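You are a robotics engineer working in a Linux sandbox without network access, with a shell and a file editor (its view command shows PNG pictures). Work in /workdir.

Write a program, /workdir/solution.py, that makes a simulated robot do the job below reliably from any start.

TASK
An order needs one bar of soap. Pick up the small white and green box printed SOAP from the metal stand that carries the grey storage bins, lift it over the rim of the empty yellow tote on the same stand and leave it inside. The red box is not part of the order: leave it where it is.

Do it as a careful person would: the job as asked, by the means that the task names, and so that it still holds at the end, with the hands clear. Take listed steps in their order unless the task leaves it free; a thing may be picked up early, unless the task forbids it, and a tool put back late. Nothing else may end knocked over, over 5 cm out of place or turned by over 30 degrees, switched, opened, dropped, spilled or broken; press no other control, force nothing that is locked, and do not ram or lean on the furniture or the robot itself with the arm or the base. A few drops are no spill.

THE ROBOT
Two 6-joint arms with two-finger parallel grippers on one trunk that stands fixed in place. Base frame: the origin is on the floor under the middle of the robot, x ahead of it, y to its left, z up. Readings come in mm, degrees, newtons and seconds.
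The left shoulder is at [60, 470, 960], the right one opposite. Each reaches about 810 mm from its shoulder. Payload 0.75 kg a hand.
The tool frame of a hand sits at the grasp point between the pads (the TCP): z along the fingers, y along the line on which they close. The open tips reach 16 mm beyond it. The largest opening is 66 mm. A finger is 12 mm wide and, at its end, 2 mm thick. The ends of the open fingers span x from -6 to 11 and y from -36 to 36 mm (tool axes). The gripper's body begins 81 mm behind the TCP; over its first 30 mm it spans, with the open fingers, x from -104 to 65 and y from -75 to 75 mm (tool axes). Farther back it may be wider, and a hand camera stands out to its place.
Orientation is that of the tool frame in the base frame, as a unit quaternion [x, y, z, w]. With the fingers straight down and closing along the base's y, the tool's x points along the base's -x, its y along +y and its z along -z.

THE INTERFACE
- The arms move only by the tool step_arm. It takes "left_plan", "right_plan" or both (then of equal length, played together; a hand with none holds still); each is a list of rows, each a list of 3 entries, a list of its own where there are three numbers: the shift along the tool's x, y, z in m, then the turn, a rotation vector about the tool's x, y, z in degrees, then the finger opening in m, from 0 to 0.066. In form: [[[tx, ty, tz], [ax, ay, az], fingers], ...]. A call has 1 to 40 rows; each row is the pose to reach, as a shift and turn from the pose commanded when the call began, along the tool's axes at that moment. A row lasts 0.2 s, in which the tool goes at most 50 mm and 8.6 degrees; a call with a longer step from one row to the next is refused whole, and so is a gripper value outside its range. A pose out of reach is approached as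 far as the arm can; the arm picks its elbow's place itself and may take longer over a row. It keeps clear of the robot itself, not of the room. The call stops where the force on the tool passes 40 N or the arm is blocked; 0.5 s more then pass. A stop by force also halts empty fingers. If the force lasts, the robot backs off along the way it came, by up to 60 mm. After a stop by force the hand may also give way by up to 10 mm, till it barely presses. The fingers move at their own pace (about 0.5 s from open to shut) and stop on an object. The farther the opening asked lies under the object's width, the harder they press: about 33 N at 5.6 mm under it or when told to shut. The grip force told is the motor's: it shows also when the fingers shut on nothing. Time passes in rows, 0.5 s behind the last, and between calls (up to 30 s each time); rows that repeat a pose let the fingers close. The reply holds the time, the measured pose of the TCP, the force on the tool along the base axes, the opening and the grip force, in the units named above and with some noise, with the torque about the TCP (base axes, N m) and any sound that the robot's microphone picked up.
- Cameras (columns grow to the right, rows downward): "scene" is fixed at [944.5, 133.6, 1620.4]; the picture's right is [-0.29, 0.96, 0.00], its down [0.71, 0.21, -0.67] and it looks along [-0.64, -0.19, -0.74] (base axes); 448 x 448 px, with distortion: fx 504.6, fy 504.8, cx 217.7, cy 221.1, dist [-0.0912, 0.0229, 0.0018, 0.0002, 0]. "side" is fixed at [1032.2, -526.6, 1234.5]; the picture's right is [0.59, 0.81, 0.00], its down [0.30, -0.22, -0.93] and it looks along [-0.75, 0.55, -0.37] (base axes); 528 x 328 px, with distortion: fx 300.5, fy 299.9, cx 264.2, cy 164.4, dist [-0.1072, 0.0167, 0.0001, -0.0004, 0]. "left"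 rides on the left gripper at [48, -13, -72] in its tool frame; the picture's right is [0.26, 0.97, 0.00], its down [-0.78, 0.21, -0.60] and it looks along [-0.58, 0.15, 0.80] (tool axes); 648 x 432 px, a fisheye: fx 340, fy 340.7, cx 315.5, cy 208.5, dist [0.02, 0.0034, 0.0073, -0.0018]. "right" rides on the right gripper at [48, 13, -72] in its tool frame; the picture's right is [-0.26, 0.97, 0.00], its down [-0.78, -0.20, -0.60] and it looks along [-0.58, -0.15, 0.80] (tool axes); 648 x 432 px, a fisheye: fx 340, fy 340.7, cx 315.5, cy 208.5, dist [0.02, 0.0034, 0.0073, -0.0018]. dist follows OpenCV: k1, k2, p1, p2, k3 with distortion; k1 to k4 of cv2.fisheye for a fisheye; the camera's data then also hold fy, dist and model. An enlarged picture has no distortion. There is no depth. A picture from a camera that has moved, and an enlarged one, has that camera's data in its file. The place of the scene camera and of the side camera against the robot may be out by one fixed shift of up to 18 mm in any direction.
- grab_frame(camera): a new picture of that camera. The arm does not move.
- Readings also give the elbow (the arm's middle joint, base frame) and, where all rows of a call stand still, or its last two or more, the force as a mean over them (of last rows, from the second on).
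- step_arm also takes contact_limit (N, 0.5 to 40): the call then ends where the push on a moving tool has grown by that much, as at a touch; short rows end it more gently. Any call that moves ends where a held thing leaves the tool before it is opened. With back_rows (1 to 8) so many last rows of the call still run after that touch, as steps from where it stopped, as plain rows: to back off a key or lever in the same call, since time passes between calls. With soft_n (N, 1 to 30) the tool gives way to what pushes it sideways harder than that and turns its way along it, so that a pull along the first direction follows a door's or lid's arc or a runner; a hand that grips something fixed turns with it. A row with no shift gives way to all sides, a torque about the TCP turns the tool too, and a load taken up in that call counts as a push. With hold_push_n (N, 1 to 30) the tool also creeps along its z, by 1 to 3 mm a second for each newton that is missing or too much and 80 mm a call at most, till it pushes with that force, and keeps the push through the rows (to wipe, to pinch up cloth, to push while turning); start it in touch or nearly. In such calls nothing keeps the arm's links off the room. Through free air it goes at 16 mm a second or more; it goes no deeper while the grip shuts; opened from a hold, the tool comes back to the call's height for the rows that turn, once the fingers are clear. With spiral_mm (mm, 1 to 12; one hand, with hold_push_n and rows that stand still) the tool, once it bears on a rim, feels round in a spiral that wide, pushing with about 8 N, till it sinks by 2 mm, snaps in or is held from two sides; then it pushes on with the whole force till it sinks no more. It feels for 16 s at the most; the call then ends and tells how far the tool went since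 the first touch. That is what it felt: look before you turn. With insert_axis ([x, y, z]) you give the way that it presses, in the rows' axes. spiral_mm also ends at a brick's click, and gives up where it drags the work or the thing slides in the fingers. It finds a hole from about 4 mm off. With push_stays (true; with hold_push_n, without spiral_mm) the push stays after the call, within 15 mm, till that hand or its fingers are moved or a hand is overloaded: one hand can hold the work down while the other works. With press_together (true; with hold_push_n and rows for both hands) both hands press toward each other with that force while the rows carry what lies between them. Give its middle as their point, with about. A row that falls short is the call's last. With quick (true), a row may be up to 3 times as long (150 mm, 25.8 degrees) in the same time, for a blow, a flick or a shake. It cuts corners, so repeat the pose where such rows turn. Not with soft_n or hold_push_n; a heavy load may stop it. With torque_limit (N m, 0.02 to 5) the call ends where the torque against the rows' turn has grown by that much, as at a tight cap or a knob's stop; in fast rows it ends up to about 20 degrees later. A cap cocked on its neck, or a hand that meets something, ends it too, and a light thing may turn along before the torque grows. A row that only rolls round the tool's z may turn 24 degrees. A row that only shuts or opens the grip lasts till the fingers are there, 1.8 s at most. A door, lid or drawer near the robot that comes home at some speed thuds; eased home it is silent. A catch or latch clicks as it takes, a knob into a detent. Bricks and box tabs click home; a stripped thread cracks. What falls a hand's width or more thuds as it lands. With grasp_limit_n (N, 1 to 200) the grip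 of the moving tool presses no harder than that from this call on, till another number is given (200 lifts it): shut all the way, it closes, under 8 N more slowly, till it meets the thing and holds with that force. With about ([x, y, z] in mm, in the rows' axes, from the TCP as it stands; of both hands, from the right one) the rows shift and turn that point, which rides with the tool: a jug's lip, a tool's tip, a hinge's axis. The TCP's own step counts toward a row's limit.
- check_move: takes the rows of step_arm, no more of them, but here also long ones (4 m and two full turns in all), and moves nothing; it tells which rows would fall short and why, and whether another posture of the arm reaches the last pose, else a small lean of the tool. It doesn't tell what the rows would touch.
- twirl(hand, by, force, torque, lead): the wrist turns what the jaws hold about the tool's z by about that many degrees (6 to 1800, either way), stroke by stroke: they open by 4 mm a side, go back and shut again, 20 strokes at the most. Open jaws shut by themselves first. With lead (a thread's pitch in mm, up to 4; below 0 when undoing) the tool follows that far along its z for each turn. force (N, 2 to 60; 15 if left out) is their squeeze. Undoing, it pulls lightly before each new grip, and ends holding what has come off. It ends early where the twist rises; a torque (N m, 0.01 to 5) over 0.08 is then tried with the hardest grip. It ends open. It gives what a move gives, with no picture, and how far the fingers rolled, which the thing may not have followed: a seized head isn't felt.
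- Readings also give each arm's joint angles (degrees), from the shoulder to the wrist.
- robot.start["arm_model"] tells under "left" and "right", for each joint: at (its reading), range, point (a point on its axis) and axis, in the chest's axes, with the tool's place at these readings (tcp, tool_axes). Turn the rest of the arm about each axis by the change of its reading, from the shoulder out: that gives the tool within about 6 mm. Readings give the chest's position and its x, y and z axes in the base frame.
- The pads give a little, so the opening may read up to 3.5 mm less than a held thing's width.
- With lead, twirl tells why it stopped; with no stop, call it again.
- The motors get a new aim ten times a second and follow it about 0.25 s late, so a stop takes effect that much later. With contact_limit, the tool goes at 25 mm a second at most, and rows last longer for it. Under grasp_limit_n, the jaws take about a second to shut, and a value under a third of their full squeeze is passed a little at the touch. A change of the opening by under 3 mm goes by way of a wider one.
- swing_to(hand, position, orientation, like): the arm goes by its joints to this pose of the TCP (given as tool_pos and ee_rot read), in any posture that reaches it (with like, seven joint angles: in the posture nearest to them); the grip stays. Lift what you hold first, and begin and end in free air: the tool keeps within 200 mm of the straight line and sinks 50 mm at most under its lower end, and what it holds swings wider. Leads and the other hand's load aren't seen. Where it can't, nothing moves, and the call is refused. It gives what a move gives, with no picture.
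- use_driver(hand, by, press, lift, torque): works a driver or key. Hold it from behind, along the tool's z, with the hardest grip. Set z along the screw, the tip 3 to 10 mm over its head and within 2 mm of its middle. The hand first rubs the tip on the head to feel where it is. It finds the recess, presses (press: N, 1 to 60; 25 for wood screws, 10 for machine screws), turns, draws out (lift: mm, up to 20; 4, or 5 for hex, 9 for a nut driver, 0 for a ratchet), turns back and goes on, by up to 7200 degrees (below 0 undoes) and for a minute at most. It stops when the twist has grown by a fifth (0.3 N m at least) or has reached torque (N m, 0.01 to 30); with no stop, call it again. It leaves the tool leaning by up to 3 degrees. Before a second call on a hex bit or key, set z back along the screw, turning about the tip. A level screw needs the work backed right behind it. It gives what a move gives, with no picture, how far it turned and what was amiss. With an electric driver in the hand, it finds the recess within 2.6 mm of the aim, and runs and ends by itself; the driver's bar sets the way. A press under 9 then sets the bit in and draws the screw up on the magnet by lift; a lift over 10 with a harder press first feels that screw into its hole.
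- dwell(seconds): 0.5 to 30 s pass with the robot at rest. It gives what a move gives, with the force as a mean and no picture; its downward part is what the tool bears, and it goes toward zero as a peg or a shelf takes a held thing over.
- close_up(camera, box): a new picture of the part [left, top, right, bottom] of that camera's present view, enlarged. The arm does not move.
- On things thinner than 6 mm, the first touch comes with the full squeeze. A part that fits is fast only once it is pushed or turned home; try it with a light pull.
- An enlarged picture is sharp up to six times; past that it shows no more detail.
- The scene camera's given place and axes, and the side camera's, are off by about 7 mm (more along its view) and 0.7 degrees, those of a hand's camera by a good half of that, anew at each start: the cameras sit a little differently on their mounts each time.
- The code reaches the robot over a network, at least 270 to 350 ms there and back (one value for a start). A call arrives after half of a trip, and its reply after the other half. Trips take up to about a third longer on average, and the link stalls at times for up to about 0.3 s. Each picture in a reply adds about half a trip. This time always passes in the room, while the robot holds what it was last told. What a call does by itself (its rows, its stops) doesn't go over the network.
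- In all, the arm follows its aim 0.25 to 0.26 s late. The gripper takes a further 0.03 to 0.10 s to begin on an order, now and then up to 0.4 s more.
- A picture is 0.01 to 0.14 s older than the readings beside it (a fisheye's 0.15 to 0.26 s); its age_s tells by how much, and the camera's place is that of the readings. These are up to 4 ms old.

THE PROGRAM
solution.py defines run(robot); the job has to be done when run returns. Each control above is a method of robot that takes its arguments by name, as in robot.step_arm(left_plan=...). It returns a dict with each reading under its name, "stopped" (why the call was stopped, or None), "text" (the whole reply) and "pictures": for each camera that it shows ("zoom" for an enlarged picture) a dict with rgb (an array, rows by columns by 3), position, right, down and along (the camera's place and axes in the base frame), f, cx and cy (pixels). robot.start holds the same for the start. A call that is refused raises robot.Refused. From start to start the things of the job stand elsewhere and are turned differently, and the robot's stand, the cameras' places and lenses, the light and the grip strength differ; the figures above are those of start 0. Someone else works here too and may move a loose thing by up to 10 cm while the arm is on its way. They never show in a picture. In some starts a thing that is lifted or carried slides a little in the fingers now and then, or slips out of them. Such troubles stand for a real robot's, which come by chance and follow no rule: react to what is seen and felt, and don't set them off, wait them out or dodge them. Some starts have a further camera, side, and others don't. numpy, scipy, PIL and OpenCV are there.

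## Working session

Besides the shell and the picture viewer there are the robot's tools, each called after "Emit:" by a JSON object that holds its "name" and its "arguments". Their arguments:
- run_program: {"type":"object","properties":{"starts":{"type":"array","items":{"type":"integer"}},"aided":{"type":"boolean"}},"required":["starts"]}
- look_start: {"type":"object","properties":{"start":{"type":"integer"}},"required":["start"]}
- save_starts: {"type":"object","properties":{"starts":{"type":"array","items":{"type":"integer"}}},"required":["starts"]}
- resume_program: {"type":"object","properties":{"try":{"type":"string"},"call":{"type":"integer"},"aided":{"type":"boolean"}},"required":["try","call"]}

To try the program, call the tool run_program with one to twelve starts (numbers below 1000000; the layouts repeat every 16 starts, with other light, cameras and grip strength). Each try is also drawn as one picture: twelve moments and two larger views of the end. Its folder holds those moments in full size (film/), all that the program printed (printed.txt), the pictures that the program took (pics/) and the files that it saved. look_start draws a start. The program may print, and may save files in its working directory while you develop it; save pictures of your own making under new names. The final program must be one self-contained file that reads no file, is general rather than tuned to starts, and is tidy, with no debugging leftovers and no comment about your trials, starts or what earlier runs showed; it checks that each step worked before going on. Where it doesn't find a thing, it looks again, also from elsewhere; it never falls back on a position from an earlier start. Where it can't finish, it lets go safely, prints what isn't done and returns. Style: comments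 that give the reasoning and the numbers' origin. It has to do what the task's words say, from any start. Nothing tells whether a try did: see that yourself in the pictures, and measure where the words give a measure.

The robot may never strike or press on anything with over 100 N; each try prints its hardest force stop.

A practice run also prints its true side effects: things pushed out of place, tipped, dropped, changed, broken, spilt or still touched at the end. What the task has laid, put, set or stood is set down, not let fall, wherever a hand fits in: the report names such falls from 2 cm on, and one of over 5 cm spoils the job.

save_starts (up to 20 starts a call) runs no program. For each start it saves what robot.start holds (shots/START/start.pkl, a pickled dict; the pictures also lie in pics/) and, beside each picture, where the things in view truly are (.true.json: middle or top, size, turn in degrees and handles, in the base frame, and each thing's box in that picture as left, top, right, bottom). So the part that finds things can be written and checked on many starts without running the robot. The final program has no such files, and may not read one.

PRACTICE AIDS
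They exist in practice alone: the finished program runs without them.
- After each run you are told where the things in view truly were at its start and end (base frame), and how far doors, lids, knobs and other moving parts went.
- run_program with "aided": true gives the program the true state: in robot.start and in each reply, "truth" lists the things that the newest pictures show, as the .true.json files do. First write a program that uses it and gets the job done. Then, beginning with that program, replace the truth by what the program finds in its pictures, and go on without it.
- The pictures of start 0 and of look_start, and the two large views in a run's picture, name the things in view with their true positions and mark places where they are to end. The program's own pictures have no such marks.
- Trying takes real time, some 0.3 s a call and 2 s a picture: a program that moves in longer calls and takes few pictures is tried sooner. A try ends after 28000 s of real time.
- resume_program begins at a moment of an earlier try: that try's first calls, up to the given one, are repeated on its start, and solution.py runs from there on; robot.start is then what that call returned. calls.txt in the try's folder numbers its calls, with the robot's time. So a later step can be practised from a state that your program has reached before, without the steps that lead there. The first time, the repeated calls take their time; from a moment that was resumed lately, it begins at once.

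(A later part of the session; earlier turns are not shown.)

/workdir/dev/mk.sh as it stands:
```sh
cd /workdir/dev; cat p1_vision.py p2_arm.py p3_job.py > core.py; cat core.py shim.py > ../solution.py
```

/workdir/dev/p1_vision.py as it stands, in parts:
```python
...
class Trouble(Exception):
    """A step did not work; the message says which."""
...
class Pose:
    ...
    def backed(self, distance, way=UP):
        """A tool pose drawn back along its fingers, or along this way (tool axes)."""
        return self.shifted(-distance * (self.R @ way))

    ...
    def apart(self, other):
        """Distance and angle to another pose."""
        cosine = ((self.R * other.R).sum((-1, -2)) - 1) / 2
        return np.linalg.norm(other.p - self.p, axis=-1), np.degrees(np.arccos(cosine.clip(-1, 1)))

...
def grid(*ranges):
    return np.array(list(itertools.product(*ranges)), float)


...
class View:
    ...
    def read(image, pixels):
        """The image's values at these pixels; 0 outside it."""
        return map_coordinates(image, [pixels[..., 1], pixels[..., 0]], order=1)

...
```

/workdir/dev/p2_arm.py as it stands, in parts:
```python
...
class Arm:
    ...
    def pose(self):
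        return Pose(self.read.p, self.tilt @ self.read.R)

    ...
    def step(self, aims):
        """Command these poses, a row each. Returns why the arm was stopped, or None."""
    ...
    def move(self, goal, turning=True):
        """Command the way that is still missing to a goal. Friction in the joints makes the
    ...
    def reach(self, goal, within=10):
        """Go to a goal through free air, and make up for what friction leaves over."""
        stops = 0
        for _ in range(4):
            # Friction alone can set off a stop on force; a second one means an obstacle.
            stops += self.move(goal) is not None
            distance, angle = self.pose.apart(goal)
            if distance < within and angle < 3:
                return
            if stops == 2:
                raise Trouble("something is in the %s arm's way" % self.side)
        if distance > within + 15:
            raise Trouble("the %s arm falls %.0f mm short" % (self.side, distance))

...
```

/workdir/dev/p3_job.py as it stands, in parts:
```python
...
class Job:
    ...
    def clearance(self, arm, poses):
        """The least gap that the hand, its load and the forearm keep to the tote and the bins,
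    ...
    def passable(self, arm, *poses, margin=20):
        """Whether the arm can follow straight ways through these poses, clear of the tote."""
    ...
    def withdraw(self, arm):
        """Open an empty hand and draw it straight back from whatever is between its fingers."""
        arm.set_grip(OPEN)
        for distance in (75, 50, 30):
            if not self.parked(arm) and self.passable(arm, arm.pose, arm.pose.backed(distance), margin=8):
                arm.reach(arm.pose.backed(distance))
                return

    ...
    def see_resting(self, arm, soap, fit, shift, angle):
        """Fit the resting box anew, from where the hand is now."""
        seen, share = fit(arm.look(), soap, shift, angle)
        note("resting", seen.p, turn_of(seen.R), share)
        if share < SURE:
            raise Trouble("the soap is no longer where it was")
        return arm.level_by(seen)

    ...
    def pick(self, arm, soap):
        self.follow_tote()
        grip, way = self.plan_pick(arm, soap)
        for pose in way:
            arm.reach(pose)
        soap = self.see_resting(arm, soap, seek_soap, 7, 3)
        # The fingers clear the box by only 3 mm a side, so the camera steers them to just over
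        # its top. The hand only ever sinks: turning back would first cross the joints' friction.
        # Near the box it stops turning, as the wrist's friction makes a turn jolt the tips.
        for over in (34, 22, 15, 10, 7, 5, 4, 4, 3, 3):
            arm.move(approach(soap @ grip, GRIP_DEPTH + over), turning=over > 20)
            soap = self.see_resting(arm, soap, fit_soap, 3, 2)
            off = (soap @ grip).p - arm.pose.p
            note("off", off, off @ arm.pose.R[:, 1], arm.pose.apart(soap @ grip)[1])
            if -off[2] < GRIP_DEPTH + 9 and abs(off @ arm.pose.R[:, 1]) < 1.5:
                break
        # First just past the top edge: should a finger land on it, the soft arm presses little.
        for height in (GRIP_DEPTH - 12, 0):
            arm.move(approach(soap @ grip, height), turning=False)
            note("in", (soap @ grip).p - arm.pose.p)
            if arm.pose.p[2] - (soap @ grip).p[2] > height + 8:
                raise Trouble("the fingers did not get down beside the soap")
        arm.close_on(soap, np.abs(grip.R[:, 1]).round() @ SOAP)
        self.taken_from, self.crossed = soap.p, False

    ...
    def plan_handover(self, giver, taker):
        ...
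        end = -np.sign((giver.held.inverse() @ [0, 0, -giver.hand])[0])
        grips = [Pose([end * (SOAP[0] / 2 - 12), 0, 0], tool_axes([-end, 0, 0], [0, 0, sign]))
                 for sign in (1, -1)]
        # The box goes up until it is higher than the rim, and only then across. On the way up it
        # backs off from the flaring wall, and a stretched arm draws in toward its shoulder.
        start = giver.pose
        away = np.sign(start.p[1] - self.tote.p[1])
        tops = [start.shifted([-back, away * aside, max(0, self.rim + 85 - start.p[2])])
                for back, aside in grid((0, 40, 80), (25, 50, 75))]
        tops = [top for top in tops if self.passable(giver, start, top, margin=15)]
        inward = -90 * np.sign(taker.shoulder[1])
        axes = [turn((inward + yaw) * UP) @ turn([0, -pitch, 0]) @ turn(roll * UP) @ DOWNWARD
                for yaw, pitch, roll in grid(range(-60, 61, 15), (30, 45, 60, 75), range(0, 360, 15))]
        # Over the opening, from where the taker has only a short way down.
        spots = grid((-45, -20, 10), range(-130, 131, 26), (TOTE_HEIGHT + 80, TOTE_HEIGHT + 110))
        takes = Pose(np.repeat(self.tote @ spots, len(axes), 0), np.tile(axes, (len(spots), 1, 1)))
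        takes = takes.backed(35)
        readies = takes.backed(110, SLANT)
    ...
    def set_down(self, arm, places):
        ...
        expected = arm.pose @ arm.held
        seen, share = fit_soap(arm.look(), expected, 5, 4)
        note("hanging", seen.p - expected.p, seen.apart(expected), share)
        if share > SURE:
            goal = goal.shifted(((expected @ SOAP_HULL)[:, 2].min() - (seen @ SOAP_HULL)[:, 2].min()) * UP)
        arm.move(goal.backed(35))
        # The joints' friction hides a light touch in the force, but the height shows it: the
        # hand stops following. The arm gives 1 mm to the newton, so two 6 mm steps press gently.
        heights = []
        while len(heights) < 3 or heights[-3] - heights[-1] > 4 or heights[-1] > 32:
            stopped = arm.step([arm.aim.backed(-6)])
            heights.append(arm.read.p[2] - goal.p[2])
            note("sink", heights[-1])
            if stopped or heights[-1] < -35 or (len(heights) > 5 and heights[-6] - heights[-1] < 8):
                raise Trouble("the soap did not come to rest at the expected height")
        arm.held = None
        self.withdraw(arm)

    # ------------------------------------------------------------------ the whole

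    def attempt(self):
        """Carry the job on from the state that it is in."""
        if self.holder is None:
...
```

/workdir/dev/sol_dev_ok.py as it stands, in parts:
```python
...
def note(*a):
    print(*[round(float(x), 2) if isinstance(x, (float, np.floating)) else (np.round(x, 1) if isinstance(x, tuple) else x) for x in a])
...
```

```bash
cd /workdir/dev; export OMP_NUM_THREADS=1; python3 - <<'P'
def rep(a,b):
    global s
    assert s.count(a)==1,(s.count(a),a)
    s=s.replace(a,b)
s=open('p2_arm.py').read()
rep('''        stops = 0
        for _ in range(4):
            # Friction alone can set off a stop on force; a second one means an obstacle.
            stops += self.move(goal) is not None
            distance, angle = self.pose.apart(goal)
            if distance < within and angle < 3:
                return
            if stops == 2:
                raise Trouble("something is in the %s arm's way" % self.side)
''','''        last_stop = np.inf
        for _ in range(5):
            stopped = self.move(goal)
            distance, angle = self.pose.apart(goal)
            if distance < within and angle < 3:
                return
            # In a stretched arm, friction alone can read as 40 N and stop a move. Only an
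            # obstacle stops it again at the same place.
            if stopped:
                if distance > last_stop - 5:
                    raise Trouble("something is in the %s arm's way" % self.side)
                last_stop = distance
''')
open('p2_arm.py','w').write(s)
s=open('p3_job.py').read()
rep('''        soap = self.see_resting(arm, soap, seek_soap, 7, 3)
''','''        soap = self.see_resting(arm, soap, seek_soap, 7, 3)
        note("room", self.clearance(arm, (soap @ grip)[None])[0])
        if self.clearance(arm, (soap @ grip)[None])[0] < -5:
            raise Trouble("the soap lies too near the tote for this grip")
''')
rep('''for back, aside in grid((0, 40, 80), (25, 50, 75))]
        tops = [top for top in tops if self.passable(giver, start, top, margin=15)]''','''for back, aside in grid((0, 40, 80), (0, 15, 30, 50, 75))]
        tops = [top for top in tops if self.passable(giver, start, top, margin=25)]''')
rep('''        heights = []
        while len(heights) < 3 or heights[-3] - heights[-1] > 4 or heights[-1] > 32:
            stopped = arm.step([arm.aim.backed(-6)])
            heights.append(arm.read.p[2] - goal.p[2])
            note("sink", heights[-1])
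            if stopped or heights[-1] < -35 or (len(heights) > 5 and heights[-6] - heights[-1] < 8):
                raise Trouble("the soap did not come to rest at the expected height")
        arm.held = None
        self.withdraw(arm)
''','''        heights = []
        for _ in range(20):
            if arm.step([arm.aim.backed(-6)]):
                heights = []             # a stop takes back the push, so the count begins anew
            heights.append(arm.read.p[2] - goal.p[2])
            note("sink", heights[-1])
            if len(heights) > 2 and heights[-3] - heights[-1] < 4 and heights[-1] < 30:
                arm.held = None
                self.withdraw(arm)
                return
            if heights[-1] < -35 or (len(heights) > 5 and heights[-6] - heights[-1] < 8):
                break
        raise Trouble("the soap did not come to rest at the expected height")
''')
open('p3_job.py','w').write(s)
P
sh mk.sh; (python3 fake.py 1 30 nom > a.txt;  python3 fake.py 3 40 tote >> a.txt) &  python3 fake.py 2 60 any > b.txt; wait; cat a.txt b.txt | cut -c1-130
```

```text
Counter({'ok': 30})
7 [450.0, -200.0] [-0. -0.] 0 2 [ -9.1 -90.   -0.8] no grip on the soap is within reach
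1 [600.0, -250.0] [ 0. -0.] 0 2 [ -1.5 -33.8   3.5] ok tight
2 [600.0, -200.0] [-0. -0.] 0 2 [-50.2 -64.9  -0.2] no grip on the soap is within reach
9 [500.0, -300.0] [ 0. -0.] 0 2 [ 35.6 -53.1   2.8] no grip on the soap is within reach
1 [600.0, -250.0] [-0. -0.] 0 2 [-33.2 -76.   -6.9] no grip on the soap is within reach
9 [500.0, -300.0] [-0. -0.] 0 2 [ -12.8 -103.1   -3.2] no grip on the soap is within reach
10 [550.0, -300.0] [ 0. -0.] 0 2 [ 36.6 -14.   -6.1] ok tight
6 [500.0, -250.0] [-0. -0.] 0 2 [-51.8 -70.9  -2.6] no grip on the soap is within reach
6 [500.0, -250.0] [-0. -0.] 0 2 [-28.2 -62.7   2.5] no grip on the soap is within reach
2 [600.0, -200.0] [ 0. -0.] 0 2 [ 44.9 -69.6   3. ] no grip on the soap is within reach
7 [450.0, -200.0] [ 0. -0.] 0 2 [ 60.5 -73.7   1.4] no grip on the soap is within reach
10 [550.0, -300.0] [-0. -0.] 0 2 [-19.3 -83.4   7. ] no grip on the soap is within reach
Counter({'ok': 28, 'no grip on the soap is within reach': 10, 'ok tight': 2})
10 [550.0, -300.0] [-14.1 -31.4] 50 0 [5.9 1.3 1.3] there is no place to hand the soap over
9 [500.0, -300.0] [18.1 -4.3] 39 0 [10.7  5.2 -1.1] there is no place to hand the soap over
1 [600.0, -250.0] [11.7 21.4] 88 0 [ 8.3  9.5 -5.2] ok tight
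1 [600.0, -250.0] [42.4 12.2] -26 2 [ 6.7 -3.2  2.6] no grip on the soap is within reach
9 [500.0, -300.0] [11.2 56.4] -58 1 [3.7 0.6 0.6] no grip on the soap is within reach
9 [500.0, -300.0] [27.9 22.8] -77 0 [  5.3   5.7 -10.7] there is no place to hand the soap over
1 [600.0, -250.0] [  3.9 -23.2] -24 0 [ 3.1 -2.9 -5. ] there is no place to hand the soap over
7 [450.0, -200.0] [-9.4 46.1] 21 2 [-8.7 10.2  4.8] no grip on the soap is within reach
9 [500.0, -300.0] [-27.2  53.5] -71 1 [ 3.8 12.1  1.3] no grip on the soap is within reach
9 [500.0, -300.0] [ 22.2 -44.1] -75 0 [ 0.9 -1.6 -1.6] there is no place to hand the soap over
Counter({'ok': 50, 'there is no place to hand the soap over': 5, 'no grip on the soap is within reach': 4, 'ok tight': 1})
```

```bash
cd /workdir/dev; cp p3_job.py p3_v12.py; sed -n '150,510p' p3_job.py | grep -v '^\s*note(\|^\s*keep('; awk 'length>100' core.py | grep -v "note(" | wc -l
```

```text
            for ahead, aside, up, roll, pitch in options])
        self.travel(arm, goals, np.abs(options[:, 3]) / 90 + options[:, 4] / 60)

    def withdraw(self, arm):
        """Open an empty hand and draw it straight back from whatever is between its fingers."""
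        arm.set_grip(OPEN)
        for distance in (75, 50, 30):
            if not self.parked(arm) and self.passable(arm, arm.pose, arm.pose.backed(distance), margin=8):
                arm.reach(arm.pose.backed(distance))
                return

    # ------------------------------------------------------------------ finding things

    def find_tote(self):
        """Find the tote roughly from afar, then closely with the hand on its side."""
        for source in self.fixed + self.arms:
            view = self.fixed_view(source) if source in self.fixed else source.look()
            rough = find_tote(view)
            if rough is None:
                continue
            seen, share = fit_rim(view, rough, 15, 4)
            self.watch = (source, seen) if source in self.fixed and share > SURE else None
            # A fixed camera is true to under a degree, a hand's to some millimetres: the fit
            # takes the yaw from the one and the distances from the other.
            self.tote, shift, yaw = (seen, 12, 0.5) if self.watch else (rough, 20, 4)
            arm = self.nearest_arm(self.tote.p)
            for heading in (0, -35 * np.sign(arm.shoulder[1])):
                view = self.look_at(arm, self.tote @ [0, 0, TOTE_HEIGHT], 340, heading)
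                tote, share = fit_rim(view, self.tote, shift, yaw, 3)
                if share > SURE:
                    self.tote = tote
                    return
        raise Trouble("the tote was not found")

    def follow_tote(self):
        """Whether someone has moved the tote; if so, its pose is brought up to date. A fixed
        camera's own error drops out of the difference between two of its pictures."""
        if self.watch is None:
            return False
        name, before = self.watch
        view = self.fixed_view(name)
        seen, share = fit_rim(view, before, [4, 4, 1], 4)
        if share < SURE:
            # Either an arm hides it, or it stands elsewhere, up to 100 mm away.
            fits = [fit_rim(view, before.shifted([x, y, 0]).turned(yaw * UP), [20, 20, 1], 4)
                    for x, y, yaw in grid((-65, 0, 65), (-65, 0, 65), (-15, 0, 15))]
            seen, best = max(fits, key=lambda fit: fit[1])
            if best < max(share, 0.4) + 0.1:
                return False
        distance, angle = before.apart(seen)
        if distance < 4 and angle < 1.5:
            return False
        self.tote = self.tote.shifted(seen.p - before.p).turned(turn_of(seen.R @ before.R.T))
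        self.watch = name, seen
        return True

    def green_places(self, view):
        """The two likeliest places for the box in a view. The stand is free up to the rails
        that carry the bins, which begin 190 mm behind the tote's middle."""
        return [(place, contrast) for place, contrast in green_spots(view, self.stand + 25)
                if place[0] < self.tote.p[0] + 190][:2]

    def find_soap(self):
        """Find the box on the stand. Returns the arm that looks at it and the box's pose."""
        spots = [spot for name in self.fixed for spot in self.green_places(self.fixed_view(name))]
        places = [place for place, _ in sorted(spots, key=lambda spot: -spot[1])]
        # Should the fixed cameras miss it, the hands search the stand on both sides of the tote.
        places += [self.tote @ [0, y, 25] for y in (-320, -240, 320, -520, 520)]
        for place in places:
            arm = self.nearest_arm(place)
            try:
                self.park(self.other(arm))
                view = self.look_at(arm, place, 340)
            except Trouble:
                continue
            for spot, contrast in self.green_places(view):
                soap, share = find_resting_soap(view, spot, self.stand)
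                # The red box has nearly the same size, so the colour counts too: the soap is
                # 1 to 3 % greener than the stand.
                if share > LIKELY and greenest_near(view, soap, 0)[1] > 0.005:
                    return arm, arm.level_by(soap)
        raise Trouble("the soap was not found")

    def soap_in_tote(self):
        """Look down into the tote for something that is pale, and greener than its plastic."""
        arm = self.nearest_arm(self.tote.p)
        self.park(self.other(arm))
        marks = self.tote @ grid((-65, 0, 65), (-140, 0, 140), (30,))
        for heading in (60, 105):
            view = self.look_at(arm, self.tote @ [0, 0, 30], 400, -heading * np.sign(arm.shoulder[1]), marks)
            # Only pixels that look in at the rim and on down to where the box could be.
            pixels = np.argwhere(view.free.T)
            eye, rays = view.camera.p, view.rays(pixels)
            columns, rows = pixels[self.within_walls(eye, rays, TOTE_HEIGHT, 12)
                                   & self.within_walls(eye, rays, SOAP.max() + 20, 0)].T
            if len(rows) == 0:
                continue
            green, yellow, light = (image[rows, columns] for image in
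                                    (view.green, view.yellow - view.plain, view.light))
            patch = np.zeros(view.free.shape, np.uint8)
            patch[rows, columns] = ((green > np.median(green) + 0.05) & (yellow < np.median(yellow) * 0.6)
                                    & (light > np.median(light) - 0.2))
            areas = cv2.connectedComponentsWithStats(patch)[2][1:, cv2.CC_STAT_AREA]
            # At 400 mm a pixel covers 1.4 square mm: this is half of the box's smallest face.
            if areas.max(initial=0) > 750:
                return True
        return False

    def see_resting(self, arm, soap, fit, shift, angle):
        """Fit the resting box anew, from where the hand is now."""
        seen, share = fit(arm.look(), soap, shift, angle)
        if share < SURE:
            raise Trouble("the soap is no longer where it was")
        return arm.level_by(seen)

    # ------------------------------------------------------------------ picking up

    def plan_pick(self, arm, soap):
        """The best grip on the resting box (the tool's pose in the box's frame) and the route
        to above it."""
        upright, up = nearest_axis(soap)
        up = soap.R.T @ up
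        across = np.eye(3)[1 if upright == 2 else 2]
        grips, costs = [], []
        for sign, pitch, roll in grid((1, -1), range(-40, 41, 5), (-10, -5, 0, 5, 10)):
            closing = sign * across
            along = np.cross(closing, up)
            axes = turn(roll * along) @ turn(-pitch * closing) @ tool_axes(-up, closing)
            # The fingertips (their middle is at x 3.7) hold it halfway along, so that it hangs
            # even. A rolled hand is centred on the top face, where the fingers have to get past.
            tips = SOAP[upright] / 2 * up - GRIP_DEPTH * turn(roll * along) @ up
            grips.append(Pose(tips - axes @ [3.7, 0, TIP], axes))
            # Leaning by 20 degrees lengthens the reach and leaves one end free for the other
            # hand. Rolling away from the tote is for when there is no room without.
            costs.append(abs(abs(pitch) - 20) / 10 + (pitch < 0) / 2 + abs(roll) / 3)
        goals = soap @ Pose.stack(grips)
        hovers = approach(goals, 90)
        room = np.minimum(self.clearance(arm, goals), self.clearance(arm, hovers))
        strain = np.maximum(arm.posture(goals)[2], arm.posture(hovers)[2])
        costs = np.array(costs) + strain + np.clip(25 - room, 0, None) / 8 + arm.pose.apart(goals)[1] / 120
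        for index in np.argsort(costs):
            if room[index] > 8 and strain[index] < 1:
                way = self.route(arm, hovers[index], margin=8)
                if way:
                    return grips[index], way
        raise Trouble("no grip on the soap is within reach")

    def pick(self, arm, soap):
        self.follow_tote()
        grip, way = self.plan_pick(arm, soap)
        for pose in way:
            arm.reach(pose)
        soap = self.see_resting(arm, soap, seek_soap, 7, 3)
        if self.clearance(arm, (soap @ grip)[None])[0] < -5:
            raise Trouble("the soap lies too near the tote for this grip")
        # The fingers clear the box by only 3 mm a side, so the camera steers them to just over
        # its top. The hand only ever sinks: turning back would first cross the joints' friction.
        # Near the box it stops turning, as the wrist's friction makes a turn jolt the tips.
        for over in (34, 22, 15, 10, 7, 5, 4, 4, 3, 3):
            arm.move(approach(soap @ grip, GRIP_DEPTH + over), turning=over > 20)
            soap = self.see_resting(arm, soap, fit_soap, 3, 2)
            off = (soap @ grip).p - arm.pose.p
            if -off[2] < GRIP_DEPTH + 9 and abs(off @ arm.pose.R[:, 1]) < 1.5:
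                break
        # First just past the top edge: should a finger land on it, the soft arm presses little.
        for height in (GRIP_DEPTH - 12, 0):
            arm.move(approach(soap @ grip, height), turning=False)
            if arm.pose.p[2] - (soap @ grip).p[2] > height + 8:
                raise Trouble("the fingers did not get down beside the soap")
        arm.close_on(soap, np.abs(grip.R[:, 1]).round() @ SOAP)
        self.taken_from, self.crossed = soap.p, False

    # ------------------------------------------------------------------ handing over

    def plan_handover(self, giver, taker):
        """Where to hand the box over: the giver's route and the taker's grip (box's frame)."""
        # The taker closes on the thickness, which leaves 15 mm of play, at the end that is
        # farther from the giver's wrist. Held there, the box hangs far below the hand.
        end = -np.sign((giver.held.inverse() @ [0, 0, -giver.hand])[0])
        grips = [Pose([end * (SOAP[0] / 2 - 12), 0, 0], tool_axes([-end, 0, 0], [0, 0, sign]))
                 for sign in (1, -1)]
        # The box goes up until it is higher than the rim, and only then across. On the way up it
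        # backs off from the flaring wall, and a stretched arm draws in toward its shoulder.
        start = giver.pose
        away = np.sign(start.p[1] - self.tote.p[1])
        tops = [start.shifted([-back, away * aside, max(0, self.rim + 85 - start.p[2])])
                for back, aside in grid((0, 40, 80), (0, 15, 30, 50, 75))]
        tops = [top for top in tops if self.passable(giver, start, top, margin=25)]
        inward = -90 * np.sign(taker.shoulder[1])
        axes = [turn((inward + yaw) * UP) @ turn([0, -pitch, 0]) @ turn(roll * UP) @ DOWNWARD
                for yaw, pitch, roll in grid(range(-60, 61, 15), (30, 45, 60, 75), range(0, 360, 15))]
        # Over the opening, from where the taker has only a short way down.
        spots = grid((-45, -20, 10), range(-130, 131, 26), (TOTE_HEIGHT + 80, TOTE_HEIGHT + 110))
        takes = Pose(np.repeat(self.tote @ spots, len(axes), 0), np.tile(axes, (len(spots), 1, 1)))
        takes = takes.backed(35)
        readies = takes.backed(110, SLANT)
        plans = []
        for grip in grips:
            if cdist(grip @ HAND_HULL, giver.held.inverse() @ BODY_HULL).min() < 20:
                continue
            gives = takes @ (giver.held @ grip).inverse()
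            strains = np.array([taker.posture(takes)[2], taker.posture(readies)[2],
                                giver.posture(gives)[2], giver.posture(gives.backed(75))[2]])
            costs = (strains.mean(0) + strains.max(0) + np.repeat(np.abs(spots[:, 0]), len(axes)) / 100
                     + (start.apart(gives)[1] + taker.pose.apart(takes)[1]) / 150
                     + (takes.p[:, 2] - self.rim) / 200)
            plans += [(costs[i], gives[i], takes[i], grip) for i in np.argsort(costs)[:150]
                      if strains[:, i].max() < 0.9]
        for cost, give, take, grip in sorted(plans, key=lambda plan: plan[0]):
            if min(self.clearance(giver, give[None]), self.clearance(taker, take[None])) < 30:
                continue
            if not self.passable(taker, taker.pose, take.backed(110, SLANT), take):
                continue
            for top in tops:
                if self.passable(giver, top, give, margin=25):
                    return [top, give], grip
        raise Trouble("there is no place to hand the soap over")

    def hand_over(self, giver, taker):
        self.follow_tote()
        (top, give), grip = self.plan_handover(giver, taker)
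        taker.reach((give @ giver.held @ grip).backed(110, SLANT))
        giver.reach(top)
        self.crossed = True
        giver.tilt = np.eye(3)           # the lean seen at the stand does not hold up here
        giver.reach(give)
        # The two arms' readings disagree by up to 30 mm, and the box may have slid in the
        # giver's fingers, so the taker's camera steers it.
        soap = giver.pose @ giver.held
        for distance, fit, spread in ((80, seek_soap, 6), (45, seek_soap, 4), (0, fit_soap, 3)):
            soap, share = fit(taker.look(), soap, spread, spread)
            if share < (LIKELY if distance > 60 else SURE):
                raise Trouble("the soap is not seen in the other hand")
            taker.reach((soap @ grip).backed(distance, SLANT), within=6)
        taker.close_on(soap, SOAP[2])
        giver.held = None
        self.withdraw(giver)

    # ------------------------------------------------------------------ setting down

    def plan_set_down(self, arm, places):
        """The route to above the best of these places (tote's frame) and the tool's pose with
        the box resting there; None if none can be reached."""
        held, places = arm.held, self.tote @ places
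        # The box's face that looks most away from the hand is to go down.
        plumb = turn(turn_between(nearest_axis(held)[1], UP))
        options = grid(range(-180, 180, 15), (0, 5, 10, 15))
        axes = np.array([self.tote.R @ turn(yaw * UP) @ turn([0, -lean, 0]) @ DOWNWARD @ plumb
                         for yaw, lean in options])
        feet = (axes @ (held @ SOAP_HULL).T)[:, 2].min(1)
        offsets = (axes @ held.p) * [1, 1, 0] + feet[:, None] * UP
        goals = Pose((places[:, None] - offsets).reshape(-1, 3), np.tile(axes, (len(places), 1, 1)))
        room, strain = self.clearance(arm, goals), arm.posture(goals)[2]
        costs = (np.tile(options[:, 1], len(places)) / 8 + strain - np.minimum(room, 30) / 3
                 + arm.pose.apart(goals)[1] / 150)
        for index in [i for i in np.argsort(costs) if room[i] > 10 and strain[i] < 0.95][:200]:
            goal = goals[index]
            # From here the gripper's body sinks past the rim, along the fingers.
            above = goal.backed(self.rim + 45 - (goal @ BODY_HULL)[:, 2].min())
            way = self.passable(arm, above, goal, margin=10) and self.route(arm, above, 15)
            if way:
                return way, goal
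        return None

    def set_down(self, arm, places):
        """Rest the box on one of these places (tote's frame) and let go."""
        self.park(self.other(arm))
        self.follow_tote()
        plan = self.plan_set_down(arm, places)
        if plan is None:
            raise Trouble("the %s hand cannot reach the place for the soap" % arm.side)
        way, goal = plan
        self.crossed = True
        for pose in way:
            arm.reach(pose, within=6)
        if self.follow_tote():
            raise Trouble("the tote has been moved")
        # The box may have slid down in the fingers on the way, and would then bear sooner.
        expected = arm.pose @ arm.held
        seen, share = fit_soap(arm.look(), expected, 5, 4)
        if share > SURE:
            goal = goal.shifted(((expected @ SOAP_HULL)[:, 2].min() - (seen @ SOAP_HULL)[:, 2].min()) * UP)
        arm.move(goal.backed(35))
        # The joints' friction hides a light touch in the force, but the height shows it: the
        # hand stops following. The arm gives 1 mm to the newton, so two 6 mm steps press gently.
        heights = []
        for _ in range(20):
            if arm.step([arm.aim.backed(-6)]):
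                heights = []             # a stop takes back the push, so the count begins anew
            heights.append(arm.read.p[2] - goal.p[2])
            if len(heights) > 2 and heights[-3] - heights[-1] < 4 and heights[-1] < 30:
                arm.held = None
                self.withdraw(arm)
                return
            if heights[-1] < -35 or (len(heights) > 5 and heights[-6] - heights[-1] < 8):
                break
        raise Trouble("the soap did not come to rest at the expected height")

    # ------------------------------------------------------------------ the whole

    def attempt(self):
        """Carry the job on from the state that it is in."""
        if self.holder is None:
            self.find_tote()
            if self.crossed and self.soap_in_tote():
                return
            self.pick(*self.find_soap())
        # The arm beside the soap seldom reaches the tote's floor, and only a box that hangs
        # by its end keeps the wide gripper up where the tote is widest.
        arm = self.holder
        if nearest_axis(arm.held)[0] != 0 or self.plan_set_down(arm, FLOOR_PLACES) is None:
            self.hand_over(arm, self.other(arm))
        self.set_down(self.holder, FLOOR_PLACES)
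        if not self.soap_in_tote():
            raise Trouble("the soap is not seen in the tote")

    def regroup(self):
        """After a mishap, get the empty hands out of whatever they were near."""
        for arm in self.arms:
            with suppress(Trouble, self.robot.Refused):
                arm.step([arm.aim])      # a fresh reading tells whether it still holds the box
        for arm in self.arms:
            if arm.held is None and self.tote is not None:
                with suppress(Trouble, self.robot.Refused):
                    self.withdraw(arm)
                    arm.tilt = np.eye(3)
                    self.park(arm)

    def put_back(self):
        """Rest the box on the stand where it lay, or as far from the tote on its other side."""
        x, y, _ = self.tote.inverse() @ self.taken_from
        self.set_down(self.holder, grid((x, x - 40), (y, -y), (0,)))


def run(robot):
    job = Job(robot)
    for _ in range(8):
        try:
            job.attempt()
            print("The soap is in the tote.")
            return
        except (Trouble, robot.Refused) as trouble:
            print("Setback:", trouble)
9
```

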